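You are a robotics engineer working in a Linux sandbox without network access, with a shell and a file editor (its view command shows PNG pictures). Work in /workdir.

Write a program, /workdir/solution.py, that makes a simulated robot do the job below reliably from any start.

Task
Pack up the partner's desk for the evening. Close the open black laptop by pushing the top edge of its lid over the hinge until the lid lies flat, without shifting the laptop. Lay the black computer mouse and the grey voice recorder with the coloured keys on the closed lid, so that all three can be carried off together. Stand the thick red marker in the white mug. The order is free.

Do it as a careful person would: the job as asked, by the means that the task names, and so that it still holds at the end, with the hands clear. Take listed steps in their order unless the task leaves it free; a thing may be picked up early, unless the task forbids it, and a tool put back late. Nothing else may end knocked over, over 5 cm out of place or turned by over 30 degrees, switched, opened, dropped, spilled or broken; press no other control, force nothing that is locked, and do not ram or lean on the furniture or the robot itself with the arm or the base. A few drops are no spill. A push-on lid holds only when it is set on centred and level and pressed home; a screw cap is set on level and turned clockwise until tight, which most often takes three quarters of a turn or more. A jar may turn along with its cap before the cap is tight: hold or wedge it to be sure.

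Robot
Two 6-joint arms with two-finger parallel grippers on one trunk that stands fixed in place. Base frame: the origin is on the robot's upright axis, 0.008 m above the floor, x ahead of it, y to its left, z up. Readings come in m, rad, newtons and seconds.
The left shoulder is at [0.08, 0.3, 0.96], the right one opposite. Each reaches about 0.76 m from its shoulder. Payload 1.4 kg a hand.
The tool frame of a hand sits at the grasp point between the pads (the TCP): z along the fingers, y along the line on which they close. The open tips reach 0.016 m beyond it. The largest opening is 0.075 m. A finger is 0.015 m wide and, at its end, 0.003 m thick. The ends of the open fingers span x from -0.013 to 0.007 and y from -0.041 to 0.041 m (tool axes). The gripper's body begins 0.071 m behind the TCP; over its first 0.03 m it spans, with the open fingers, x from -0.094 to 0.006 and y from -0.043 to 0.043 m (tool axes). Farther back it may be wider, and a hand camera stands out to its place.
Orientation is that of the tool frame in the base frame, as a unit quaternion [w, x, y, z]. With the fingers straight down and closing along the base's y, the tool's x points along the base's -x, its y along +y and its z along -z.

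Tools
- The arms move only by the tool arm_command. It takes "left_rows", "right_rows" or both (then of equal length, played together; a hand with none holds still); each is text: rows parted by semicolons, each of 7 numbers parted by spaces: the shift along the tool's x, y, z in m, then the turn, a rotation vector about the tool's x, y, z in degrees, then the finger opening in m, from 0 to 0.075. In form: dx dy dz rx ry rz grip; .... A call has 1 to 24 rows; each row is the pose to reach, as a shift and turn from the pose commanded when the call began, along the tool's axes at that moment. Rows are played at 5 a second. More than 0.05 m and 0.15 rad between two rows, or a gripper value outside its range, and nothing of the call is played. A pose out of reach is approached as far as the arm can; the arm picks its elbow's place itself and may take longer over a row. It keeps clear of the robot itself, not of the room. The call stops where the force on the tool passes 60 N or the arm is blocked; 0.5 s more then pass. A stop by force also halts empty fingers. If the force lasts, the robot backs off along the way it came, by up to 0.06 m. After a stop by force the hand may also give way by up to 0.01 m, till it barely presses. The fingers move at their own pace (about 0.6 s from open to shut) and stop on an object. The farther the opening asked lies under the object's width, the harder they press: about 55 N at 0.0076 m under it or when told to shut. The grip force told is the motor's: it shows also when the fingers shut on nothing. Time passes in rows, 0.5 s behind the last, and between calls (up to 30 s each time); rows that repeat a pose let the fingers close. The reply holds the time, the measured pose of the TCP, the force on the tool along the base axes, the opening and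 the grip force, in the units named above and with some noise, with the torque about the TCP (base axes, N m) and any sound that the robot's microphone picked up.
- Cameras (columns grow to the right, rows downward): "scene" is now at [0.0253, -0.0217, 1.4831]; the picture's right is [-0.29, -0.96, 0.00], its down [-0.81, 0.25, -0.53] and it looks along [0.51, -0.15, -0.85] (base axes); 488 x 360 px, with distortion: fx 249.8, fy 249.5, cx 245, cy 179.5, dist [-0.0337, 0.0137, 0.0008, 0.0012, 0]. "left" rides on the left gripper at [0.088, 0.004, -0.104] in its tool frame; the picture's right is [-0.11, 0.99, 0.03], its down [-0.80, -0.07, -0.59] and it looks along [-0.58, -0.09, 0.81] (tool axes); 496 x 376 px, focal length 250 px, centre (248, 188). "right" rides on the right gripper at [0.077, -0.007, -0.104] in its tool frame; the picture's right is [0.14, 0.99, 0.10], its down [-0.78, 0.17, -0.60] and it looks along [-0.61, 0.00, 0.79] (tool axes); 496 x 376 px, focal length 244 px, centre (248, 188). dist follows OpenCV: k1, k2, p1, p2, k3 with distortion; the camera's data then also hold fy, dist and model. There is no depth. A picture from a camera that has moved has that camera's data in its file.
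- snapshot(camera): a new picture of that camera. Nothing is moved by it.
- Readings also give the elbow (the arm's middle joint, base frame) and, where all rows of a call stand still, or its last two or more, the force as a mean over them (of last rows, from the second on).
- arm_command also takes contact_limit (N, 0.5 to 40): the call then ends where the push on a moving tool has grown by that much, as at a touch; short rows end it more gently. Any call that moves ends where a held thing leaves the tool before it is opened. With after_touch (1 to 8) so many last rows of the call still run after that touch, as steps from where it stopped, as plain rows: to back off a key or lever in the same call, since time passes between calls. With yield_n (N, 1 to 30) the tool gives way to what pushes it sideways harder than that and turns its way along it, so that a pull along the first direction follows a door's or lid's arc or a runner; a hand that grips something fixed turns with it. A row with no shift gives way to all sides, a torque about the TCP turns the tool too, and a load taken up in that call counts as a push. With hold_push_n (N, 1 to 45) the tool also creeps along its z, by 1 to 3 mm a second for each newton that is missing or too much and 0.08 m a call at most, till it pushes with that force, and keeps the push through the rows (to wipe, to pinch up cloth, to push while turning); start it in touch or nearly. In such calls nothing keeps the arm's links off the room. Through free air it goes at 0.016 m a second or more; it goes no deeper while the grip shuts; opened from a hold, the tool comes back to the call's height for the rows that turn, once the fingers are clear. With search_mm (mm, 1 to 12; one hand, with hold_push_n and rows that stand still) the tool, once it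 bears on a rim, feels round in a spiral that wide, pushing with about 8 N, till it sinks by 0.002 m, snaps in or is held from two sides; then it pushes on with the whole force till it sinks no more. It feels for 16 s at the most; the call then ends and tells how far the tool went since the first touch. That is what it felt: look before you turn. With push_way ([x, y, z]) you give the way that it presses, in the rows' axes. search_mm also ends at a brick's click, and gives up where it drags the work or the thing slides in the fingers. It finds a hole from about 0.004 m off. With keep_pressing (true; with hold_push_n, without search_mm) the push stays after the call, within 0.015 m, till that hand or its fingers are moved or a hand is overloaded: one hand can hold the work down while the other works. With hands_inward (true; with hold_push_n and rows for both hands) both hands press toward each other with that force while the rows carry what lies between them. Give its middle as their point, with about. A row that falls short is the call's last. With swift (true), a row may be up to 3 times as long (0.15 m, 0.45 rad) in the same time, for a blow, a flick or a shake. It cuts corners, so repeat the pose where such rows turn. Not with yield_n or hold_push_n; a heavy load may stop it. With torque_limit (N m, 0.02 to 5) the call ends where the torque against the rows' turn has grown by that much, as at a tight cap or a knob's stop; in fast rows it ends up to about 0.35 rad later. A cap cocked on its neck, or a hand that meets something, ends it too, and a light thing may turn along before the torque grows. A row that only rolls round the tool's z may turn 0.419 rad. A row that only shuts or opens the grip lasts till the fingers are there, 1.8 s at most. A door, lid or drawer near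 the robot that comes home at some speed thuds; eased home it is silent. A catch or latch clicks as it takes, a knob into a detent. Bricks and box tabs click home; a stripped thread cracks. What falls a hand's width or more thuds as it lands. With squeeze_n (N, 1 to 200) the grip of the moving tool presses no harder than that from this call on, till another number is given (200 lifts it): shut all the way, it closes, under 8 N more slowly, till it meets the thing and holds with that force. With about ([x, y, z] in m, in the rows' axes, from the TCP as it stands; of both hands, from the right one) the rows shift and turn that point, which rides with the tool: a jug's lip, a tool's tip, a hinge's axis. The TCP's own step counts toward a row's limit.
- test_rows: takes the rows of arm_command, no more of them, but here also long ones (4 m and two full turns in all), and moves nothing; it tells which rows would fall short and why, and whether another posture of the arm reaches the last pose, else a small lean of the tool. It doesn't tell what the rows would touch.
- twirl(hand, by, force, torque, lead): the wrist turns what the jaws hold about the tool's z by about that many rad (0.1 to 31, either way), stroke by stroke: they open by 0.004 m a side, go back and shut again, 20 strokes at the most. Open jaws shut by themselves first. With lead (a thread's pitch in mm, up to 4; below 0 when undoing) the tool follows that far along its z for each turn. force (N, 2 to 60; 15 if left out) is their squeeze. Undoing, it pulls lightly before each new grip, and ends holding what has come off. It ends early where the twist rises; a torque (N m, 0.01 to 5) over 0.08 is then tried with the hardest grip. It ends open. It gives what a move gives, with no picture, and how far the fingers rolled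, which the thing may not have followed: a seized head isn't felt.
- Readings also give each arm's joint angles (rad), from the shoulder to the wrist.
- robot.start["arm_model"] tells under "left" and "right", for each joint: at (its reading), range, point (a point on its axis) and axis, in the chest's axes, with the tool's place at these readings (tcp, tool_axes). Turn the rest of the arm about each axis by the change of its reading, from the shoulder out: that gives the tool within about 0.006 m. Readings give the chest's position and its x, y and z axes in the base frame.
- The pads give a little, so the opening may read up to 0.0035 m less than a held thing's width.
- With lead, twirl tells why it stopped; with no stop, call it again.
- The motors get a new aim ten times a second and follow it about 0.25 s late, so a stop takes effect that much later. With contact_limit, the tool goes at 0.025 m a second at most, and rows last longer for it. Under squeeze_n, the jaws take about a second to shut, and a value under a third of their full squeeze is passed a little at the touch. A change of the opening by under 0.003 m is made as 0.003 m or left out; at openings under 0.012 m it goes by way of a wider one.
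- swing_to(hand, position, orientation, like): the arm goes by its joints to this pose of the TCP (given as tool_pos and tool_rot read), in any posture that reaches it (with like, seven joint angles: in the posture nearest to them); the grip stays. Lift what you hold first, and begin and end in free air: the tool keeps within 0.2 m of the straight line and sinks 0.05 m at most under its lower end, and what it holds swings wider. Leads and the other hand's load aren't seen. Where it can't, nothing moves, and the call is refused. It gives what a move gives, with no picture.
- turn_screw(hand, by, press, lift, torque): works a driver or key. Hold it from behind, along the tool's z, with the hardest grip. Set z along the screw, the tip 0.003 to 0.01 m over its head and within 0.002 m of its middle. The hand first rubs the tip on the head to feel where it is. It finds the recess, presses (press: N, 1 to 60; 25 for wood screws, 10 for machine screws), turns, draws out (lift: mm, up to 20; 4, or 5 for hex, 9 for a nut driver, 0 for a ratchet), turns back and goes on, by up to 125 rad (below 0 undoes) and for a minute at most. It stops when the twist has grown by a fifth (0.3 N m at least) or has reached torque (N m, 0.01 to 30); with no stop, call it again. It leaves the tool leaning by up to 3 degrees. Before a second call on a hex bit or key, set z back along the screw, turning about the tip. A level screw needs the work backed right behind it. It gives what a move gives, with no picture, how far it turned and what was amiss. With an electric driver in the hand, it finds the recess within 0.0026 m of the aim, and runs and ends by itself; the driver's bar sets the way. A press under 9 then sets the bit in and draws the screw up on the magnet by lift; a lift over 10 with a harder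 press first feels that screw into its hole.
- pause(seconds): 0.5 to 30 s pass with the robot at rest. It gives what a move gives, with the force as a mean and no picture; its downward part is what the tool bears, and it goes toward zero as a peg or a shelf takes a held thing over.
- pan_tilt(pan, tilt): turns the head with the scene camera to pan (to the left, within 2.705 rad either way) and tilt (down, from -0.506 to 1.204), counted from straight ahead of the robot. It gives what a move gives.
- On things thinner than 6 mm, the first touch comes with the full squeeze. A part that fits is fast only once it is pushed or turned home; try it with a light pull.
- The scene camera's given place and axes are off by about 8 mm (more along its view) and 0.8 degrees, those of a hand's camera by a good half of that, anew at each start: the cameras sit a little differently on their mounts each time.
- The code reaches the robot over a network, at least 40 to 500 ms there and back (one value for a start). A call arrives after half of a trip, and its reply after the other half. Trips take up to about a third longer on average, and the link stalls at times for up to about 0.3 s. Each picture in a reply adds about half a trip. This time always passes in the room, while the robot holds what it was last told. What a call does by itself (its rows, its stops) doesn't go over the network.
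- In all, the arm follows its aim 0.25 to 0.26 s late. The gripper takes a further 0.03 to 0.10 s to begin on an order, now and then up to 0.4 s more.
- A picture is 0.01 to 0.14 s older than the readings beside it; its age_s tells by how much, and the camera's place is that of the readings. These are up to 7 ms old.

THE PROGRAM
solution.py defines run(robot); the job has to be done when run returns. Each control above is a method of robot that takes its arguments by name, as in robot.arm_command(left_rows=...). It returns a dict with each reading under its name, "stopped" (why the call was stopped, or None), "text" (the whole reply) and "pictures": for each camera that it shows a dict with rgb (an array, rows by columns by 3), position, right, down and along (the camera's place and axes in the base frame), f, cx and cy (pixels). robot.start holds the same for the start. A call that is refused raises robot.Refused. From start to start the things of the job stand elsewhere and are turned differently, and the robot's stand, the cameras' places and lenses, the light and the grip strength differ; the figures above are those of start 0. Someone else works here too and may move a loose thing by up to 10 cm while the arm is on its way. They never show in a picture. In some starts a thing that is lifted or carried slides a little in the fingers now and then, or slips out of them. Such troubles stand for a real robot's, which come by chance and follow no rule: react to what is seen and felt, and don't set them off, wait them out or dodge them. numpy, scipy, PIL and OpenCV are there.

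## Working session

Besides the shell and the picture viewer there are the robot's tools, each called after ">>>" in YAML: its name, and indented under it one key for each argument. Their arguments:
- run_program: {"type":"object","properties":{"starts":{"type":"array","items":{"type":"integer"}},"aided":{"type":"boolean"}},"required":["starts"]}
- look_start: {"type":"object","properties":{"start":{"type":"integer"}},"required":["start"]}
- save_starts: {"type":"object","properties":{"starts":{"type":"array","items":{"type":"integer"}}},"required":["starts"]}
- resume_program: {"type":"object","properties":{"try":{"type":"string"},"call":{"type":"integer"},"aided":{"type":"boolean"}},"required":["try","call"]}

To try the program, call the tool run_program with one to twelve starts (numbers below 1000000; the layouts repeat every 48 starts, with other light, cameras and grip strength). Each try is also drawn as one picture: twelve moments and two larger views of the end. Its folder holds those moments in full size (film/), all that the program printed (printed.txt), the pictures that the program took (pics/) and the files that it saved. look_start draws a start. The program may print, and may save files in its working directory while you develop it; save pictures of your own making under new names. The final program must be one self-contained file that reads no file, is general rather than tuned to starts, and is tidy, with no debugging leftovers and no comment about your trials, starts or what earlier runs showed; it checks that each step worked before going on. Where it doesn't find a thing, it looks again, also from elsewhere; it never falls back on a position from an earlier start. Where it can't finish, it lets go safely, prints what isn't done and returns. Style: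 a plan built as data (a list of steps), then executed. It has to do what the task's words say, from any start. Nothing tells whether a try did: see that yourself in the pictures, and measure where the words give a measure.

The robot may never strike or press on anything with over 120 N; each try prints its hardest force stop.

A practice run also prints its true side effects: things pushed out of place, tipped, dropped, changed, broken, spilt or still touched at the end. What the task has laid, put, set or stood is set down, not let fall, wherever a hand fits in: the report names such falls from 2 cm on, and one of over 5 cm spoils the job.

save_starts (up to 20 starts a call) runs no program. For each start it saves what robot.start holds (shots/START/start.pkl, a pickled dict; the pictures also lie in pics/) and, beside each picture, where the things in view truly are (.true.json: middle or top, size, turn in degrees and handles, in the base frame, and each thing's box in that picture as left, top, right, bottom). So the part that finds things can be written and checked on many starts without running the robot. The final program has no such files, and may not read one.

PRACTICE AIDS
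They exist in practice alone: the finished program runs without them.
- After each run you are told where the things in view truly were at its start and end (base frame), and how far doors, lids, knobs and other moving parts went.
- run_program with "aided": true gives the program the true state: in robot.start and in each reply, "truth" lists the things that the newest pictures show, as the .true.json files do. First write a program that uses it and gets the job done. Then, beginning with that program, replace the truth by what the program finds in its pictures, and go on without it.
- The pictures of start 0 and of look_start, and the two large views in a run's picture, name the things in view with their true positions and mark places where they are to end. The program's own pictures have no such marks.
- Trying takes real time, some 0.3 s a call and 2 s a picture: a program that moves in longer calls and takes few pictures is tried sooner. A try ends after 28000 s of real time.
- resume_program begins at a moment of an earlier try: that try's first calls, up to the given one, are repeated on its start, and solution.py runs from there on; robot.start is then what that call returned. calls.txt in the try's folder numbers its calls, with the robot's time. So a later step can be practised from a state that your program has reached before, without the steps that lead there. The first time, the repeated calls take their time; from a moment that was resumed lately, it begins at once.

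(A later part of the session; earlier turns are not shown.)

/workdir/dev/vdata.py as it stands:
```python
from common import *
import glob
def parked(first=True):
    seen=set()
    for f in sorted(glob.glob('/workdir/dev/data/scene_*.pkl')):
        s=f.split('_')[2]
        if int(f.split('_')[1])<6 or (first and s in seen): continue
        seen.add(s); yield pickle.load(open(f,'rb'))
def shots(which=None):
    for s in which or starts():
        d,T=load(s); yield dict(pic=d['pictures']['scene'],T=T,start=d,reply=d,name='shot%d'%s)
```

```bash
cd /workdir/dev && cat parts/30_world.py parts/60_steps.py
```

```text
# ---------------------------------------------------------------- the things

# A first guess, until the desk has been felt.
USUAL_DESK_HEIGHT = 0.75
# Length, width and height of each kind of thing.
SIZES = {"mouse": (0.112, 0.063, 0.038), "recorder": (0.14, 0.056, 0.022),
         "marker": (0.138, 0.016, 0.016), "mug": (0.078, 0.078, 0.095)}
CUBE = grid([-1, 1], [-1, 1], [-1, 1])
CIRCLE = heading(np.arange(24) * np.pi / 12)
DOME = np.vstack([np.sign(CIRCLE) * np.abs(CIRCLE) ** 0.8 * width / 2 + level * UP
                  for level, width in ((0.0, 0.85), (0.25, 1.0), (0.55, 0.9), (0.8, 0.65), (1.0, 0.2))])
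ROD = np.vstack([CIRCLE[::2, ::-1] * width / 2 + [along, 0.0, 0.5]
                 for along, width in ((-0.5, 0.6), (-0.42, 1.0), (0.42, 1.0), (0.5, 0.6))])
KEY = CUBE * [0.056, 0.28, 0.09] + 1.09 * UP
# The convex patches of colour by which each thing is known, in shares of its size.
PATCHES = {"mouse": {"dark": DOME}, "marker": {"red": ROD},
           "recorder": {"red": KEY - [0.03, 0.0, 0.0], "blue": KEY - [0.343, 0.0, 0.0]}}


@dataclass
class Solid:
    """A box, widened sideways by a radius."""

    middle: np.ndarray
    rot: np.ndarray
    half: np.ndarray
    radius: float = 0.0

    def distance(self, points):
        x, y, z = np.moveaxis(np.abs((points - self.middle) @ self.rot) - self.half, -1, 0)
        side = np.hypot(np.maximum(x, 0), np.maximum(y, 0)) + np.minimum(np.maximum(x, y), 0) - self.radius
        return np.hypot(np.maximum(side, 0), np.maximum(z, 0)) + np.minimum(np.maximum(side, z), 0)

    def corners(self):
        return carry(CUBE * (self.half + self.radius * (1 - UP)), self.middle, self.rot)


TRUNK = Solid(np.array([0.0, 0.0, 0.69]), np.eye(3), np.array([0.165, 0.42, 0.2]))


def clearance(points, radii, solids):
    least = np.ones(points.shape[:-2])
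    for solid in solids:
        least = np.minimum(least, (solid.distance(points) - radii).min(axis=-1))
    return least


@dataclass
class Thing:
    """A loose thing: the middle of its underside and the heading of its length (of a mug, its handle)."""

    name: str
    foot: np.ndarray
    yaw: float
    size: np.ndarray

    def solids(self):
        middle, rot = self.foot + UP * self.size[2] / 2, frame(self.yaw)
        if self.name == "mug":
            return [Solid(middle, rot, self.size * UP / 2, self.size[0] / 2),
                    Solid(middle + rot @ [0.055, 0.0, 0.005], rot, np.array([0.015, 0.0, 0.035]), 0.008)]
        radius = self.size[1] * (0.4 if self.name == "mouse" else 0.1)
        return [Solid(middle, rot, self.size / 2 - [radius, radius, 0.0], radius)]

    def underside(self):
        """Points round the underside, in the thing's own axes."""
        return grid(np.linspace(-0.5, 0.5, 5), [-0.5, 0.5], [0.0]) * self.size

    def outline(self):
        return carry(DOME[24:48] * self.size, self.foot, frame(self.yaw))

    def patches(self):
        return {colour: [carry(points * self.size, self.foot, frame(self.yaw))]
                for colour, points in PATCHES[self.name].items()}

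    def varied(self, change):
        """The thing shifted, turned and grown."""
        return Thing(self.name, self.foot + change[:3], self.yaw + change[3], self.size * (1 + change[4]))


def upright_marker(mug):
    return Thing("marker", mug.foot, mug.yaw, np.array([0.08, 0.08, SIZES["marker"][0]]))


@dataclass
class Laptop:
    """The middle of the laptop's underside, the heading from its hinge to its front, and its lid's angle."""

    foot: np.ndarray
    yaw: float
    angle: float

    DEPTH, WIDTH, BASE, LID, HINGE = 0.245, 0.36, 0.015, 0.008, (-0.12, 0.0, 0.02)
    LENGTH = DEPTH / 2 - HINGE[0]
    SHUT_HEIGHT = HINGE[2] + LID / 2

    @property
    def hinge(self):
        return self.foot + frame(self.yaw) @ self.HINGE

    @property
    def looks_shut(self):
        return self.angle < 10 * DEG

    def lid_axes(self, angle):
        """Columns: from the hinge to the top edge, along the hinge, and out of the lid's back."""
        return frame(self.yaw) @ turn([0.0, -angle, 0.0])

    def solids(self):
        axes = self.lid_axes(self.angle)
        base, lid = np.array([[self.DEPTH, self.WIDTH, self.BASE], [self.LENGTH, self.WIDTH, self.LID]]) / 2
        return [Solid(self.foot + base * UP, frame(self.yaw), base), Solid(self.hinge + lid[0] * axes[:, 0], axes, lid)]

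    def patches(self):
        return {"dark": [solid.corners() for solid in self.solids()]}

    def varied(self, change):
        """The laptop shifted, turned and opened."""
        return Laptop(self.foot + change[:3], self.yaw + change[3], abs(self.angle + change[4]))

    def margin(self, points):
        """How far points lie inside the laptop's outline, seen from above."""
        local = np.abs((points - self.foot) @ frame(self.yaw))
        return np.minimum(self.DEPTH / 2 - local[..., 0], self.WIDTH / 2 - local[..., 1])


@dataclass
class World:
    """What is known of the desk: its height, the things on it, which were missed last, and where it is bare."""

    desk: float = USUAL_DESK_HEIGHT
    laptop: Laptop = None
    things: dict = field(default_factory=dict)
    unseen: set = field(default_factory=lambda: {"laptop", *SIZES})
    bare: np.ndarray = None

    def solids(self, *without):
        known = {"laptop": self.laptop, **self.things}
        return [TRUNK] + [solid for name, thing in known.items() if thing and name not in without
                          for solid in thing.solids()]

    def obstacles(self, thing):
        """All solids but the thing and what it lies on."""
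        return self.solids(thing.name, *["laptop"] * self.is_raised(thing))

    def is_raised(self, thing):
        return bool(thing.foot[2] > self.desk + Laptop.SHUT_HEIGHT / 2)


# ---------------------------------------------------------------- the steps


class Job:
    """The acts that the steps are made of, and the checks of their outcome."""

    def __init__(self, robot):
        self.arms = [Arm(robot, "left"), Arm(robot, "right")]
        self.arms[0].other, self.arms[1].other = self.arms[::-1]
        self.world = World()
        self.eyes = Eyes(robot, self.world)
        self.troubles = (Setback, robot.Refused)
        self.desk_heights, self.lid_angles, self.presses = [], [], 0
        self.held = None

    def attempt(self, act, *args):
        """Carries out an act and tells whether it went without trouble."""
        try:
            act(*args)
        except self.troubles as trouble:
            print("Setback:", trouble)
            return False
        return True

    def carry_out(self, step):
        for _ in range(step.tries):
            if step.check(self, *step.args) or step.needs and not step.needs(self):
                return
            DEBUG('STEP', step.words)
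            self.attempt(step.act, self, *step.args)
            self.attempt(self.let_go)
            self.attempt(self.look_round)

    def move(self, arm, posture):
        if self.held and self.held[0].arm is arm:
            grasp, thing = self.held
            arm.follow(route(self.world, arm, posture, grasp.load(thing), [thing.name]), pace=0.025)
        else:
            arm.follow(route(self.world, arm, posture))

    def travel(self, arm, pos, rot):
        self.move(arm, arm.within_reach(pos, rot))

    def park(self, arm):
        if np.abs(arm.aim - arm.rest).max() > 0.1 and not self.attempt(self.move, arm, arm.rest):
            arm.relax()
            arm.glide(0.02 * UP + way_out(self.world, arm))
            arm.glide(0.12 * UP)
            self.move(arm, arm.rest)

    def look_round(self):
        for arm in sorted(self.arms, key=lambda arm: -arm.pos[2]):
            self.attempt(self.park, arm)
        self.eyes.survey()

    def take_over(self):
        for arm in self.arms:
            arm.anchor()

    def sees_laptop(self):
        return self.world.laptop is not None

    def touch_desk(self, arm):
        """Feels the desk's height, and shows the fingertips to the cameras to learn how these sit on their mounts."""
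        touch = plan_touch(self.world, arm, self.eyes.head)
        if not touch:
            return
        pos, rot = touch
        arm.grip = 0.0
        self.travel(arm, pos + 0.06 * UP, rot)
        arm.settle(pos + 0.035 * UP, rot, 0.004)
        self.eyes.calibrate(arm.side, arm)
        if arm.sink(pos) > -0.035:
            self.desk_heights.append(carry(finger_points(0.0), arm.pos, arm.rot)[:, 2].min())
            DEBUG('desk', self.desk_heights[-1], TRUTH.get('mug', {}).get('foot_top_z'))
        self.eyes.calibrate("scene", arm)
        arm.glide(0.06 * UP)
        self.park(arm)

    def feel_desk(self):
        for arm in self.arms:
            self.attempt(self.touch_desk, arm)
        self.world.desk = np.mean(self.desk_heights) if self.desk_heights else self.world.desk - 0.01

    def knows_desk(self):
        return bool(self.desk_heights)

    def hold_base(self, hold, push):
        """Presses the palm rest down, and back against the level push on the lid."""
        down = min(8 + 1.5 * push, hold.force)
        hold.arm.bear(hold.posture, -down * UP - min(0.6 * push, hold.grip * down) * heading(self.world.laptop.yaw))
        if np.linalg.norm((hold.arm.pos - hold.arm.kin.pose(hold.posture)[0])[:2]) > 0.03:
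            raise Setback("the hand on the palm rest has slid")
        DEBUG('   held', np.round((hold.arm.pos - hold.arm.kin.pose(hold.posture)[0]) * 1000), np.round(hold.arm.push, 1))

    def leave_base(self, hold):
        arm = hold.arm
        arm.relax()
        arm.glide(0.03 * UP)
        arm.glide(way_out(self.world, arm))
        self.move(arm, arm.rest)

    def push_lid(self, push):
        """Takes the edge along its arc with just the force that it needs, to the arc's end or until it stands."""
        arm, hold, laptop = push.arm, push.hold, self.world.laptop
        track, rots = arm.kin.pose(push.path)
        free = unit(arm.kin.pose(push.behind)[0] - track[0])
        arm.bear(push.path[0], -3 * free, pace=0.012)
        miss = np.clip(dot(arm.pos - track[0], free), -0.02, 0.035) * free[2]
        track += np.outer(np.clip(1 + (push.arc - laptop.angle) / 1.3, 0, 1), miss * UP)
        DEBUG('miss', miss)
        at, lead, need, met, stalls = 0, 0, 0.0, 0.0, 0
        for _ in range(70):
            goal, home = min(at + lead, len(track) - 1), push.arc[at] < 12 * DEG
            axes = laptop.lid_axes(push.arc[goal])
            astray = (arm.pos - track[at]) @ axes * [1, 1, 0]
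            lean = min(push.leans[goal], 58 * DEG) * np.interp(astray[0], [-0.022, -0.012], [0, 1])
            inward = np.maximum((need + 2.5) * np.tan([0.9 * lean, lean]), 25 * (lean - 38 * DEG))
            if np.linalg.norm(astray) > 0.055:
                raise Setback("the fingers slipped off the lid")
            back_on_track = axes.T @ arm.stiffness @ axes @ (np.clip(astray, -0.006, 0.006) - astray)
            force = axes @ (np.clip(back_on_track, -6, 6) * [1, 1, 0] - [inward[0], 0.0, need + 2.5])
            ahead = dot(force, heading(laptop.yaw))
            if hold and abs(ahead - met) > 3:
                met = ahead
                self.hold_base(hold, met)
            before = arm.pos
            arm.bear(arm.within_reach(before + track[goal] - track[at], rots[goal]), force,
                     (inward[0] - inward[1]) * axes[:, 0], pace=0.006 if home else 0.02)
            stalls = stalls + 1 if dot(before - arm.pos, axes[:, 2]) < 0.0025 else 0
            need = max(-dot(arm.push, axes[:, 2]), need + 2.0 if stalls else 0.0)
            if not home and need > max(6 - dot(arm.push, axes[:, 2]), 16):
                self.push_harder(arm, unit(force - (inward[1] - inward[0]) * axes[:, 0]), -axes[:, 2])
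                need, stalls = 12.0, 0
            reached = np.linalg.norm(track - arm.pos, axis=1).argmin()
            at, lead = reached, int(np.clip(reached - at - 1, 1, 4))
            laptop.angle = push.arc[at]
            DEBUG('   lid', round(push.arc[at] / DEG), np.round(astray[:2] * 1000), np.round(arm.push @ axes), stalls, TRUTH.get('partner laptop lid', {}).get('now'))
            if hold and at >= len(track) - 3 or home and stalls >= 3 and need > 12 or need > 34:
                self.presses += home
                return

    @staticmethod
    def push_harder(arm, way, onward):
        """Takes a stiff lid some way onward under the robot's force control, with a push that grows bit by bit."""
        start = arm.pos
        try:
            for force in np.minimum(dot(arm.push, way) + 4 * np.arange(1, 9), 44.0):
                arm.press(force * way)
                DEBUG('   harder', round(force), np.round((arm.pos - start) * 1000), arm.reply[arm.side + '_force'], TRUTH.get('partner laptop lid', {}).get('now'))
                if np.linalg.norm(arm.pos - start) > 0.05:
                    break
        finally:
            arm.anchor()
        if dot(arm.pos - start, onward) < 0.005:
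            raise Setback("the lid does not give")

    def leave_lid(self, push):
        arm, hold = push.arm, push.hold
        arm.relax()
        arm.glide(0.03 * unit(UP + self.world.laptop.lid_axes(self.world.laptop.angle)[:, 2]))
        arm.glide(0.04 * UP)
        self.move(arm, arm.rest)
        if hold:
            self.leave_base(hold)

    def shut_lid(self):
        """Pushes the lid on; with the base held while there is room for that, and more warily after a poor push."""
        self.lid_angles.append(self.world.laptop.angle)
        push = plan_shutting(self.world, self.arms, min(np.sum(np.diff(self.lid_angles) > -15 * DEG), 2))
        arm, hold = push.arm, push.hold
        DEBUG('plan', arm.side, push.cost, hold and np.round([hold.force, hold.until / DEG, hold.grip], 2))
        arm.grip = 0.0
        self.move(arm, push.above)
        try:
            if hold:
                pos, rot = hold.arm.kin.pose(hold.posture)
                hold.arm.grip = 0.0
                self.travel(hold.arm, pos + 0.03 * UP, rot)
                hold.arm.settle(pos + 0.025 * UP, rot, 0.004)
                hold.arm.glide(-0.025 * UP)
                self.hold_base(hold, 0.0)
            arm.follow([push.behind], pace=0.02)
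            self.push_lid(push)
        finally:
            self.leave_lid(push)

    def is_shut(self):
        return self.world.laptop is not None and self.world.laptop.angle < min(self.presses, 2) * 4 * DEG

    def find(self, name):
        """A thing as it was seen just now; if the head missed it, the hands' cameras look for it from elsewhere."""
        for arm in self.arms:
            if name in self.world.unseen:
                middle = np.mean([thing.foot for thing in (self.world.laptop, *self.world.things.values())], axis=0)
                self.move(arm, np.r_[np.arctan2(*(middle - arm.kin.base)[1::-1]), arm.rest[1:]])
                self.eyes.search(arm, name)
                self.park(arm)
        if name in self.world.unseen:
            raise Setback(f"the {name} is not to be seen")
        return self.world.things[name]

    def line_up(self, grasp, thing):
        """Brings the open hand down before a thing, looking at each stage; gives the thing as last seen."""
        arm, seen = grasp.arm, thing
        arm.set_grip(OPENINGS[thing.name])
        for stage, height in enumerate([0.05, 0.025, 0.012]):
            lift = height + (0.015 if grasp.drags else thing.size[2])
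            pos, rot = grasp.on(seen)
            pos = pos + vantage(self.world, grasp, thing, lift)
            if stage == 0:
                self.travel(arm, pos, rot)
            arm.settle(pos, rot, 0.003)
            before, seen = seen, self.eyes.inspect(arm, thing)
            if stage and np.linalg.norm(seen.foot - before.foot) > 0.018:
                raise Setback(f"the {thing.name} is no longer where it was seen")
        return seen

    def take(self, name, planner):
        """Lifts a thing and gives the grasp; a thing that cannot be grasped where it lies is drawn nearer instead."""
        thing = self.find(name)
        grasp = planner(self.world, self.arms, thing) or plan_drag(self.world, self.arms, thing)
        DEBUG('grasp', grasp.arm.side, 'tilt %.0f lean %.0f' % (np.degrees(np.arctan2(grasp.rot[0, 2], -grasp.rot[2, 2])), np.degrees(np.arcsin(grasp.rot[1, 2]))), grasp.foot)
        arm, (pos, rot) = grasp.arm, grasp.on(self.line_up(grasp, thing))
        if grasp.drags:
            arm.set_grip(0.0)
        arm.settle(pos + (0.018 if grasp.drags else thing.size[2] + 0.004) * UP, rot, 0.0015, 3)
        height = arm.sink(pos)
        DEBUG('down', height)
        if height > 0.6 * thing.size[2] + 0.007 or grasp.drags and height < -0.6 * thing.size[2]:
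            raise Setback(f"the fingers did not come down on the {name} as meant")
        if grasp.drags:
            arm.glide(-0.004 * UP)
            arm.glide(grasp.foot - thing.foot + 0.012 * unit(grasp.foot - thing.foot), pace=0.008)
            arm.glide(0.06 * UP)
            return None
        arm.set_grip(0.0)
        DEBUG('grip', arm.width, np.round((arm.pos - pos) * 1000, 1))
        if not self.grips(arm, name):
            arm.set_grip(OPENINGS[name])
            arm.glide(hover_height(thing) * UP)
            raise Setback(f"the fingers did not close on the sides of the {name}")
        self.held = grasp, thing
        arm.glide(0.04 * UP, pace=0.01)
        return grasp

    @staticmethod
    def grips(arm, name):
        return abs(arm.width - SIZES[name][1]) < 0.009

    def check_hold(self):
        grasp, thing = self.held
        if not self.grips(grasp.arm, thing.name):
            raise Setback(f"the {thing.name} has slipped from the fingers")

    def release(self, opening):
        grasp, _ = self.held
        self.held = None
        grasp.arm.set_grip(opening)

    def set_down(self, pos, rot):
        grasp, thing = self.held
        self.travel(grasp.arm, pos + 0.03 * UP, rot)
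        grasp.arm.settle(pos + 0.022 * UP, rot, 0.006, 1)
        self.check_hold()
        height = grasp.arm.sink(pos)
        DEBUG('set down', height, grasp.arm.width)
        self.release(OPENINGS[thing.name])
        grasp.arm.glide((hover_height(thing) + 0.02) * UP)

    def let_go(self):
        """Puts a thing that is still held back where it was taken from, or else on whatever lies below."""
        if self.held and self.grips(self.held[0].arm, self.held[1].name):
            self.attempt(self.set_down, *self.held[0].on(self.held[1]))
        if self.held:
            grasp, thing = self.held
            if self.grips(grasp.arm, thing.name):
                self.attempt(grasp.arm.sink, np.r_[grasp.arm.pos[:2], grasp.on(thing)[0][2]])
            self.release(OPENINGS[thing.name])

    def lay_on_lid(self, name):
        grasp = self.take(name, plan_transfer)
        if grasp:
            self.set_down(*grasp.tool(grasp.foot, frame(grasp.yaw)))
            self.world.things[name] = replace(self.world.things[name], foot=grasp.foot, yaw=grasp.yaw - grasp.end * np.pi)

    def is_on_lid(self, name):
        thing = self.world.things.get(name)
        return bool(thing) and self.world.is_raised(thing) and self.world.laptop.margin(thing.outline()).min() > -0.012

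    def aim_marker(self, grasp, marker):
        """Brings the marker near the mug and looks at both; gives the tool's pose for standing it in there."""
        arm, world = grasp.arm, self.world
        for _ in range(3):
            mug = world.things["mug"]
            feet, axes, _ = standing_poses(mug, marker)
            costs = standing_costs(world, arm, marker, grasp.pos[None], grasp.rot[None])
            if not np.isfinite(costs).any():
                raise Setback("the mug is out of reach with the marker held this way")
            pos, rot = grasp.tool(feet[costs.argmin()], axes[costs.argmin()])
            near = pos + OVER_MUG + standoff(world, arm, pos + OVER_MUG, rot, self.eyes.head)
            self.travel(arm, near + 0.015 * UP, rot)
            arm.settle(near, rot, 0.004)
            self.check_hold()
            view = self.eyes.look("scene")
            seen = find_mug(view, world)
            if not seen:
                raise Setback("the mug is no longer where it was seen")
            world.things["mug"] = seen
            if np.linalg.norm(seen.foot - mug.foot) < 0.015:
                rod = (marker.size * [[0.0, 0.0, 0.5], [-0.47, 0.0, 0.5]] - grasp.pos) @ grasp.rot
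                root, tip = carry(rod, arm.pos, arm.rot)
                plain = in_sight(*arm.spheres(arm.angles, arm.width), self.eyes.head, tip) > 0.01
                seen_tip = find_tip(view, "red", root, tip) if plain else None
                DEBUG('mug', REPORT(World(things={'mug': seen}, unseen=set())), np.round((near - pos - OVER_MUG) * 1000), 'tip', plain, None if seen_tip is None else np.round((seen_tip - tip) * 1000))
                return pos + seen.foot - mug.foot + (0.0 if seen_tip is None else 0.8 * (tip - seen_tip)), rot
        raise Setback("the mug does not stay in one place")

    def stand_marker(self):
        self.find("mug")
        grasp = self.take("marker", plan_marker_grasp)
        if not grasp:
            return
        arm = grasp.arm
        for _ in range(3):
            pos, rot = self.aim_marker(*self.held)
            arm.glide(pos + OVER_MUG - arm.pos)
            arm.settle(pos + OVER_MUG, rot, 0.003)
            height = arm.sink(pos)
            DEBUG('in mug', height, arm.width)
            if height < 0.035:
                self.release(0.035)
                self.world.things["marker"] = upright_marker(self.world.things["mug"])
                arm.glide(0.06 * unit(UP - rot[:, 2]))
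                return
            arm.glide(pos + OVER_MUG + 0.02 * UP - arm.kin.pose(arm.aim)[0])
        raise Setback("the marker did not go into the mug")

    def is_in_mug(self):
        marker = self.world.things.get("marker")
        return bool(marker) and marker.size[2] > marker.size[0]


@dataclass
class Step:
    """An act that is tried until its check holds, provided that what it needs is given."""

    words: str
    act: Callable
    check: Callable
    args: tuple = ()
    needs: Callable = None
    tries: int = 5


PLAN = [
    Step("find the laptop", Job.take_over, Job.sees_laptop, tries=2),
    Step("feel the desk's height", Job.feel_desk, Job.knows_desk, needs=Job.sees_laptop, tries=2),
    Step("shut the laptop", Job.shut_lid, Job.is_shut, needs=Job.sees_laptop, tries=6),
    Step("lay the voice recorder on the lid", Job.lay_on_lid, Job.is_on_lid, ("recorder",), needs=Job.is_shut),
    Step("lay the mouse on the lid", Job.lay_on_lid, Job.is_on_lid, ("mouse",), needs=Job.is_shut),
    Step("stand the marker in the mug", Job.stand_marker, Job.is_in_mug, needs=Job.sees_laptop),
]


def run(robot):
    """Goes through the plan, then once more for whatever was left or has come undone."""
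    job = Job(robot)
    for step in PLAN + PLAN:
        job.carry_out(step)
    undone = [step.words for step in PLAN if not step.check(job, *step.args)]
    print("Not done: " + "; ".join(undone) if undone else "The desk is packed up.")
```

```bash
cd /workdir/dev && cat parts/40_vision.py; cat tail.py; cat dbg.sh
```

```text
# ---------------------------------------------------------------- seeing


def ramp(value, low, high):
    return np.clip((value - low) / (high - low), 0, 1)


class View:
    """A picture with its camera, corrected by a shift and a turn; its colours are scaled so that the desk is white."""

    def __init__(self, picture, correction, desk, zoom):
        self.axes = turn(correction[3:]) @ [picture[name] for name in ("right", "down", "along")]
        self.origin = picture["position"] - correction[:3] @ self.axes
        self.focus = zoom * np.array([picture["f"], picture.get("fy", picture["f"])])
        self.centre = zoom * np.array([picture["cx"], picture["cy"]]) - 0.5
        self.distortion = picture.get("dist", np.zeros(5))
        rgb = cv2.resize(picture["rgb"].astype(np.float32), None, fx=zoom, fy=zoom)
        self.extent = np.array(rgb.shape[1::-1])
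        desk_points = grid(np.arange(0.36, 0.9, 0.012), np.arange(-0.6, 0.6, 0.012), [desk])
        colours = self.sample(rgb, desk_points[self.shows(desk_points)])
        if len(colours) < 20:
            raise Setback("the desk is not in view")
        ranked = colours[np.argsort(colours.sum(axis=1))]
        rgb /= np.maximum(np.median(ranked[len(ranked) // 2:], axis=0), 1)
        red, green, blue = np.moveaxis(rgb, -1, 0)
        self.light, self.tint = rgb.mean(axis=-1), np.ptp(rgb, axis=-1)
        self.colours = {"dark": ramp(rgb.max(axis=-1), 0.82, 0.32),
                        "red": ramp((red - np.maximum(green, blue)) / (red + 0.2), 0.08, 0.4),
                        "blue": ramp(np.minimum(blue - red, 4 * (green - red)) / (blue + 0.2), 0.06, 0.35)}
        self.taken = np.zeros(self.light.shape, bool)
        self.contrasts = {}

    def project(self, points):
        local = (points - self.origin) @ self.axes.T
        flat = np.clip(local[..., :2] / np.maximum(local[..., 2:], 0.005), -3, 3)
        k1, k2, p1, p2, k3 = self.distortion
        square, skew = dot(flat, flat)[..., None], np.array([p2, p1])
        swell = 1 + square * (k1 + square * (k2 + square * k3)) + 2 * (flat @ skew)[..., None]
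        return self.centre + self.focus * (flat * swell + square * skew)

    def shows(self, points):
        pixels = self.project(points)
        return ((pixels >= 0) & (pixels <= self.extent - 1)).all(axis=-1)

    def sample(self, image, points):
        pixels = np.clip(np.rint(self.project(points)).astype(int), 0, self.extent - 1)
        return image[pixels[..., 1], pixels[..., 0]]

    def scale(self, point):
        """Pixels for each metre at the point."""
        return self.focus[0] / max(dot(point - self.origin, self.axes[2]), 0.05)

    def mask(self, parts, border=0):
        """The window of the picture that convex parts appear in, and their mask within it."""
        hulls = [cv2.convexHull(np.int32(16 * self.project(points)))[:, 0] for points in parts]
        corners = np.vstack(hulls) // 16
        low = np.clip(corners.min(axis=0) - border, 0, self.extent - 1)
        high = np.clip(corners.max(axis=0) + border + 2, low + 1, self.extent)
        mask = np.zeros((high - low)[::-1], np.float32)
        for hull in hulls:
            cv2.fillConvexPoly(mask, hull - 16 * low.astype(np.int32), 1.0, shift=4)
        return np.s_[low[1]:high[1], low[0]:high[0]], mask

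    def contrast(self, colour, blur):
        if (colour, blur) not in self.contrasts:
            self.contrasts[colour, blur] = self.colours[colour] - cv2.GaussianBlur(self.colours[colour], (0, 0), blur)
        return self.contrasts[colour, blur]

    def evidence(self, thing, blur):
        """For each patch of the thing, how much its colour stands out along its outline."""
        masks = {colour: self.mask(parts) for colour, parts in thing.patches().items()}
        return np.array([np.vdot(self.contrast(colour, blur)[window], mask) for colour, (window, mask) in masks.items()])

    def ideal(self, thing, blur):
        """The evidence that a perfect picture would give."""
        masks = [self.mask(parts, 3 * blur)[1] for parts in thing.patches().values()]
        ideals = np.array([np.vdot(mask - cv2.GaussianBlur(mask, (0, 0), blur), mask) for mask in masks])
        return np.maximum(ideals, 0.2 * ideals.max() + 1)

    def fit(self, guess, doubts, blurs, trust=0.003, starts=None):
        """Varies a guess along the rows of doubts until its outline fits; gives it and how well each patch does."""
        doubts = doubts[doubts.any(axis=1)]
        change = np.zeros(len(doubts))
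        for blur in blurs:
            ideal = self.ideal(guess.varied(change @ doubts), blur)

            def misfit(trial):
                return trust * dot(trial, trial) - np.mean(self.evidence(guess.varied(trial @ doubts), blur) / ideal)

            if starts is not None and blur == blurs[0]:
                change = min(starts[:, :len(doubts)], key=misfit)
            simplex = change + np.eye(len(doubts) + 1, len(doubts), -1) * blur / blurs[0]
            change = minimize(misfit, change, method="Nelder-Mead",
                              options={"initial_simplex": simplex, "xatol": 0.02, "fatol": np.inf, "maxfev": 250}).x
        thing = guess.varied(change @ doubts)
        return thing, self.evidence(thing, blur) / ideal

    def blank(self, solids):
        """Takes solids that are accounted for out of the search for other things."""
        window, mask = self.mask([replace(solid, half=solid.half + 0.005).corners() for solid in solids])
        self.colours["dark"][window] *= 1 - mask
        self.taken[window] |= mask > 0
        self.contrasts = {}

    def emboss(self, lid):
        """Lets whatever breaks the evenness of the shut lid count as dark, so that black shows on black."""
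        window, mask = self.mask([replace(lid, half=lid.half - 0.016 * (1 - UP)).corners()])
        if mask.any():
            edges = ndimage.gaussian_gradient_magnitude(np.log(self.light[window] + 0.15), 2.0)
            relief = ramp(edges / max(np.median(edges[mask > 0]), 0.002), 2.0, 4.0) * mask
            self.colours["dark"][window] += ndimage.minimum_filter(ndimage.maximum_filter(relief, 9), 15)
            self.contrasts = {}

    def best_fit(self, guesses, doubts, blurs, count=3):
        ranked = sorted(guesses, key=lambda guess: -self.evidence(guess, blurs[0]).min())
        fits = [self.fit(guess, np.diag(doubts), blurs) for guess in ranked[:count]]
        return max(((thing, qualities.min()) for thing, qualities in fits), key=lambda fit: fit[1], default=(None, 0.0))


CELL = 0.004
LEAST_QUALITY = {"mouse": 0.2, "recorder": 0.03, "marker": 0.22}


def desk_map(height):
    """A grid of points at a height, over all that lies ahead of the robot and near enough to be worked on."""
    return np.stack(np.broadcast_arrays(np.arange(0.24, 0.92, CELL)[:, None], np.arange(-0.7, 0.7, CELL), height), axis=-1)


def peaks(scores, points, least, count):
    tops = (scores == ndimage.maximum_filter(scores, 9)) & (scores > least)
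    return points[tops][np.argsort(-scores[tops])[:count]]


def find_laptop(view, desk, known):
    """Fits the laptop's outline where it was last seen, or else wherever the picture is dark; None if it fits nowhere."""
    old, old_quality = None, 0.0
    if known:
        guesses = [Laptop(np.r_[known.foot[:2], desk], known.yaw, angle) for angle in np.radians(np.arange(0, 121, 6))]
        old, old_quality = view.best_fit(guesses, [0.01, 0.01, 0.0, 0.04, 0.1], [12, 4], 3)
        DEBUG('   cand laptop known', old_quality, old.angle / DEG)
        if old_quality > 0.45:
            return old
    points = desk_map(desk)
    dark = ndimage.gaussian_filter(view.sample(view.colours["dark"], points), 0.1 / CELL, mode="constant")
    guesses = [Laptop(foot, yaw, angle) for foot in points[::10, ::10][dark[::10, ::10] > 0.25]
               for yaw, angle in grid(np.arange(18) * np.pi / 9, np.radians([60, 100] + [0, 30] * bool(known)))]
    laptop, quality = view.best_fit(guesses, [0.03, 0.03, 0.0, 0.2, 0.3], [24, 10, 4], 6)
    DEBUG('   cand laptop', quality)
    if quality > max(0.37, old_quality + 0.08):
        return replace(laptop, yaw=known.yaw + wrap(laptop.yaw - known.yaw, np.pi)) if known and laptop.looks_shut else laptop
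    return old if old_quality > 0.22 else None


def remoteness(world, name, points):
    """A penalty for places far from where the thing was last known to be."""
    if name not in world.things:
        return 0.0
    return 0.1 * ramp(np.linalg.norm((points - world.things[name].foot)[..., :2], axis=-1), 0.0, 0.3)


def find_thing(view, world, name):
    """Fits a thing round the blobs of its colour, on the desk or the shut lid; gives the best fit or None."""
    size = np.array(SIZES[name])
    colour, patch = list(PATCHES[name].items())[-1]
    middle = (patch.min(axis=0) + patch.max(axis=0)) / 2 * size
    points = desk_map(world.desk + middle[2])
    on_laptop = world.laptop.margin(points) > 0
    points[on_laptop] += Laptop.SHUT_HEIGHT * UP
    blobs, spread = view.sample(view.colours[colour], points), np.ptp(patch * size, axis=0).max() / 4 / CELL
    blobs = ndimage.gaussian_filter(blobs, spread) - ndimage.gaussian_filter(blobs, 2 * spread)
    blur = max(round(0.6 * spread * CELL * view.scale(points.mean(axis=(0, 1)))), 5)
    best, best_quality = None, LEAST_QUALITY[name]
    for spot in peaks(blobs * (world.laptop.looks_shut | ~on_laptop), points, 0.02, 6):
        guesses = [Thing(name, spot - frame(yaw) @ middle, yaw, size) for yaw in np.arange(30) * np.pi / 15]
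        thing, quality = view.best_fit(guesses, [0.012, 0.012, 0.0, 0.2, 0.1 * (name == "mouse")], [blur, 4, 3], 1)
        ring = carry(CIRCLE * (thing.size / 2 + 0.025), thing.foot + thing.size * UP / 2, frame(thing.yaw))
        quality -= view.sample(view.colours[colour], ring).mean() + max(abs(thing.size[0] / size[0] - 1) - 0.1, 0)
        quality *= 1 - 4 * remoteness(world, name, thing.foot)
        DEBUG('   cand', name, round(quality, 2), np.round(thing.foot[:2], 2)) if quality > 0.5 * LEAST_QUALITY[name] else None
        if quality > best_quality:
            best, best_quality = thing, quality
    return best


def find_mug(view, world, name="mug"):
    """Finds the mug by its light rim round a smooth, shaded opening, and its handle as a line beside it."""
    size = np.array(SIZES[name])
    points = desk_map(world.desk + size[2])
    light = np.log(cv2.GaussianBlur(view.light, (0, 0), 1.0) + 0.05)

    def rim_score(middles):
        rim, wall, well = (middles[..., None, :] + CIRCLE * (size[0] / 2 - inset) for inset in (0.002, 0.009, 0.02))
        steps = np.tanh((view.sample(light, rim) - view.sample(light, wall)) / 0.09)
        shades = view.sample(light, well)
        plain = (shades > -1.0) & (np.abs(shades - np.roll(shades, 1, axis=-1)) < 0.09) & (view.sample(view.tint, well) < 0.15)
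        plain |= view.sample(view.colours["red"], well) > 0.1
        return steps.mean(axis=-1) * ramp(plain.mean(axis=-1), 0.2, 0.75) - 3 * remoteness(world, name, middles)

    spots = peaks(rim_score(points) * ~view.sample(view.taken, points), points, 0.15, 6)
    spots = spots[:, None] + grid(*[np.linspace(-CELL, CELL, 9)] * 2, [0.0])
    scores = rim_score(spots)
    DEBUG('   cand mug', np.round(np.sort(scores.max(axis=1, initial=0))[::-1][:2], 2))
    if scores.max(initial=0.0) < 0.62:
        return None
    foot = spots.reshape(-1, 3)[scores.argmax()] - size * UP
    yaws, bend = np.radians(np.arange(0, 360, 10)), np.linspace(-1.2, 1.2, 13)
    handle = np.column_stack([0.04 + 0.031 * np.cos(bend), 0 * bend, 0.05 + 0.031 * np.sin(bend)])
    edges = np.minimum(ndimage.gaussian_gradient_magnitude(light, 1.0), 0.03)
    clean = ndimage.maximum_filter(np.maximum(view.tint / 0.2, view.colours["dark"] / 0.8), 9) < 1
    marks = view.sample(cv2.GaussianBlur(edges, (0, 0), 2.0) * clean, carry(handle, foot, frame(yaws)))
    return Thing(name, foot, yaws[np.sqrt(marks).sum(axis=1).argmax()], size)


def find_marker(view, world, name):
    """The marker where it lies, or else, if there is red within the mug's rim, upright in the mug."""
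    mug = world.things.get("mug")
    if mug:
        opening = mug.foot + mug.size * UP + np.vstack([CIRCLE * radius for radius in np.linspace(0.005, 0.034, 8)])
        DEBUG('   red in mug', view.sample(view.colours["red"], opening).mean())
        if view.sample(view.colours["red"], opening).mean() > 0.02:
            return upright_marker(mug)
    return find_thing(view, world, name)


def find_bare(view, world):
    """Spots well inside the parts of the desk that hold nothing but the small things of the job."""
    points = desk_map(world.desk)
    plain = ((view.light > 0.6) & (ndimage.gaussian_gradient_magnitude(view.light, 2.5) < 0.009)
             & (cv2.GaussianBlur(view.tint, (0, 0), 2.5) < 0.12))
    labels = ndimage.label(ndimage.binary_erosion(view.sample(plain, points) & view.shows(points), iterations=2))[0]
    beside_any, beside_small = (clearance(points[..., None, :], 0.0, world.solids(*without)[1:]) < 0.04
                                for without in ((), ("laptop", "mug")))
    bare = np.isin(labels, labels[beside_any & (labels > 0)]) | beside_small
    room = CELL * ndimage.distance_transform_edt(ndimage.binary_closing(bare, iterations=4))
    return points[::6, ::6][room[::6, ::6] > 0.035]


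def find_tip(view, colour, root, tip):
    """Where, on its own level, the tip of a rod of that colour is seen; None if it is not near where it should be."""
    points = tip + grid(*[np.linspace(-0.05, 0.05, 101)] * 2, [0.0]).reshape(101, 101, 3)
    labels, count = ndimage.label(view.sample(view.colours[colour], points) > 0.42)
    if not count:
        return None
    points = points[labels == np.bincount(labels[labels > 0]).argmax()]
    to_root, to_tip = root - view.origin, tip - view.origin
    reach = points @ unit(to_tip - to_root * to_tip[2] / to_root[2])
    seen = points[reach > reach.max() - 0.009].mean(axis=0)
    return seen if np.linalg.norm(seen - tip) < 0.042 and len(points) > 100 else None


FINDERS = {"recorder": find_thing, "mug": find_mug, "marker": find_marker, "mouse": find_thing}


class Eyes:
    """Finds the things with the head's camera and looks closer with those of the hands."""

    GLANCES = [(0.0, 0.95), (0.3, 0.8), (-0.3, 0.8)]

    def __init__(self, robot, world):
        self.robot, self.world, self.glance = robot, world, None
        self.sightings = {camera: [] for camera in robot.start["pictures"]}
        self.corrections = {camera: np.zeros(6) for camera in self.sightings}
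        self.head = None

    def look(self, camera, glance=GLANCES[0]):
        if camera == "scene" and glance != self.glance:
            self.robot.pan_tilt(pan=glance[0], tilt=glance[1])
            self.glance = glance
        picture = self.robot.snapshot(camera=camera)["pictures"][camera]
        return View(picture, self.corrections[camera], self.world.desk, 2 if camera == "scene" else 1)

    def survey(self):
        """Brings the world up to date; what is missed is looked for again with the head turned."""
        world = self.world
        world.unseen = {"laptop", *SIZES}
        for glance in self.GLANCES:
            view = self.look("scene", glance)
            laptop = find_laptop(view, world.desk, world.laptop)
            if not laptop:
                continue
            if "laptop" in world.unseen:
                world.laptop, self.head, first_view = laptop, view.origin, view
                world.unseen.remove("laptop")
            view.blank(laptop.solids())
            if laptop.looks_shut:
                view.emboss(laptop.solids()[1])
            for name, find in FINDERS.items():
                thing = find(view, world, name)
                if thing and name in world.unseen:
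                    world.things[name] = thing
                    world.unseen.remove(name)
                if name in world.things:
                    view.blank((thing or world.things[name]).solids()[:1])
            if not world.unseen:
                break
        if "laptop" in world.unseen:
            raise Setback("the laptop is not to be seen")
        world.bare = find_bare(first_view, world)
        DEBUG('survey', REPORT(world))

    def calibrate(self, camera, arm):
        """Corrects a camera's place on its mount so that it sees the arm's shut fingertips where they are read."""
        view, tip = self.look(camera), arm.pos + arm.rot @ TIP
        seen = find_tip(view, "dark", arm.pos - 0.004 * arm.rot[:, 0], tip)
        DEBUG('tip', camera, arm.side, None if seen is None else np.round((seen - tip) * 1000, 1))
        if seen is None:
            return
        old = self.corrections[camera]
        self.sightings[camera].append([(view.axes @ (tip - view.origin) - old[:3]) @ turn(old[3:]),
                                       unit(view.axes @ (seen - view.origin))])
        places, rays = np.swapaxes(self.sightings[camera], 0, 1)
        doubts = np.array([0.006, 0.006, 0.01, 0.01, 0.01, 0.01])

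        def misfit(change):
            shift, swing = np.split(change * doubts, 2)
            return np.r_[(unit(places @ turn(swing).T + shift) - rays).ravel() / 0.004, change]

        self.corrections[camera] = doubts * least_squares(misfit, np.zeros(6)).x

    def inspect(self, arm, thing):
        """The thing where the arm has to go for it: as the hand's camera sees it, allowing for the arm's own errors."""
        view, steps = self.look(arm.side), np.linspace(-3, 3, 9)
        doubts = np.diag([0.0, 0.0, 0.0, 0.09, 0.04 * (thing.name == "mouse")])
        doubts[:3, :3] = np.linalg.cholesky(0.01 * np.linalg.inv(arm.stiffness) + np.diag(1 - UP) * 0.004 ** 2).T
        seen, qualities = view.fit(thing, doubts, [12, 7, 4], 0.008, grid(steps, steps, steps, [0.0], [0.0]))
        DEBUG('inspect', thing.name, np.round(qualities, 2), np.round((seen.foot - thing.foot) * 1000, 1), round((seen.yaw - thing.yaw) / DEG, 1), REPORT(World(things={thing.name: seen}, unseen=set())))
        DEBUG(NOTE(view, thing, seen))
        if qualities.mean() < 0.13 or np.linalg.norm(seen.foot - thing.foot) > 0.04:
            raise Setback(f"the {thing.name} is no longer where it was seen")
        return seen

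    def search(self, arm, name):
        """Looks for a thing from a raised hand, whose view is lined up by the things that the head sees, too."""
        world, view = self.world, self.look(arm.side)
        view.blank(world.laptop.solids())
        found = {other: find(view, world, other) for other, find in FINDERS.items()}
        shifts = [world.things[other].foot - thing.foot for other, thing in found.items()
                  if thing and other not in world.unseen]
        shifts = [shift * (1 - UP) for shift in shifts if np.linalg.norm(shift) < 0.08]
        DEBUG('search', name, bool(found[name]), np.round(np.array(shifts) * 1000).tolist())
        if found[name] and shifts:
            world.things[name] = replace(found[name], foot=found[name].foot + np.median(shifts, axis=0))
            world.unseen.remove(name)


def DEBUG(*a):
    if a[0] is None: return
    print('  #', *[np.round(x, 4) if isinstance(x, (float, np.ndarray)) else x for x in a])


TRUTH = {}


def NOTE(view, thing, seen):
    import os
    if os.path.exists('vdata.py'): return
    im = np.ascontiguousarray(LAST['rgb']).copy()
    for t, col in ((thing, (0, 120, 255)), (seen, (0, 255, 0))):
        for parts in t.patches().values():
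            for p in parts: cv2.polylines(im, [cv2.convexHull(np.int32(view.project(p) * 16))], True, col, 1, cv2.LINE_AA, 4)
    cv2.imwrite('fit_%03d_%s.jpg' % (LAST['call'], thing.name), im[..., ::-1])


LAST = {}


def REPORT(world):
    if 'partner laptop' not in TRUTH or 'partner laptop lid' not in TRUTH:
        return ' '.join('%s(%d,%d,%d|%d)' % (n[:3], *np.round(t.foot * 1000), t.yaw / DEG) for n, t in {**({'laptop': world.laptop} if world.laptop else {}), **world.things}.items()) + (' a%.1f' % (world.laptop.angle / DEG) if world.laptop else '') + ' unseen %s' % world.unseen * bool(world.unseen)
    w, out = true_world(TRUTH), []
    if world.laptop:
        out.append('L(%d,%d,%d|%.0f a%.1f/%.1f)' % (*np.round((world.laptop.foot - w.laptop.foot) * 1000), wrap(world.laptop.yaw - w.laptop.yaw) / DEG, world.laptop.angle / DEG, w.laptop.angle / DEG))
    for n, t in world.things.items():
        if n in w.things:
            out.append('%s(%d,%d,%d|%.0f)' % (n[:3], *np.round((t.foot - w.things[n].foot) * 1000), wrap(t.yaw - w.things[n].yaw, np.pi * (1 + (n == 'mug'))) / DEG))
    return ' '.join(out) + ' unseen %s' % world.unseen * bool(world.unseen)


_run = run


def run(robot):
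    import pickle, traceback
    log = [('start', {}, robot.start)]
    TRUTH.clear()
    TRUTH.update({t['name']: t for t in robot.start.get('truth', [])})

    class Logged:
        Refused, start = robot.Refused, robot.start

        def __getattr__(self, name):
            def call(**kw):
                reply = getattr(robot, name)(**kw)
                log.append((name, kw, reply))
                TRUTH.update({t['name']: t for t in reply.get('truth', [])})
                extra = [l for l in reply['text'].splitlines() if not l.startswith(('left_', 'right_', 'left joints', 'right joints', 'chest', 'head', 'time', 'taken', 'truth', 'stops so'))]
                if name == 'snapshot': LAST.update(rgb=reply['pictures'][kw['camera']]['rgb'], call=len(log) - 1); DEBUG('   snap', len(log) - 1, kw['camera'])
                elif extra and name != 'test_rows': DEBUG('call', len(log) - 1, extra)
                return reply
            return call
    import io, contextlib, sys
    buf = io.StringIO()
    try:
        with contextlib.redirect_stdout(buf):
            try:
                _run(Logged())
            except Exception:
                print(traceback.format_exc()[-900:])
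    finally:
        open('debug.txt', 'w').write(buf.getvalue())
        print(''.join(l for l in buf.getvalue().splitlines(True) if not l.startswith('  #')), end='')
        pickle.dump(log, open('log.pkl', 'wb'))


def true_world(T):
    desk = T['mug']['foot_top_z'][0] if 'mug' in T else T['partner laptop']['foot_top_z'][0]
    w = World(desk)
    t = T['partner laptop']
    w.laptop = Laptop(np.array([*t['centre'][:2], desk]), (t['yaw'] - 90) * DEG, T['partner laptop lid']['now'] * DEG)
    for n, k in [('mouse', 'computer mouse'), ('recorder', 'voice recorder'), ('marker', 'marker'), ('mug', 'mug')]:
        if k not in T: continue
        t = T[k]; foot = np.array([*t['centre'][:2], t['foot_top_z'][0]]); yaw = t['yaw'] * DEG; size = np.array(SIZES[n])
        if n in ('mouse', 'recorder'): yaw += np.pi / 2; size = np.array(t['size'])[[1, 0, 2]]
        if n == 'mug': foot = foot - 0.019 * heading(yaw)
        w.things[n] = Thing(n, foot, yaw, size)
    return w
#!/bin/bash
# dbg.sh RUN [all]
if [ -n "$2" ]; then F='^$'; else F='^  #    '; fi
grep -v "$F" /workdir/runs/$1/debug.txt | sed 's/^  # *//;s/  */ /g;s/np.float64//g;s/\.0\([],]\)/\1/g;s/\[ /[/g;s/array//g' | cut -c1-170
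```

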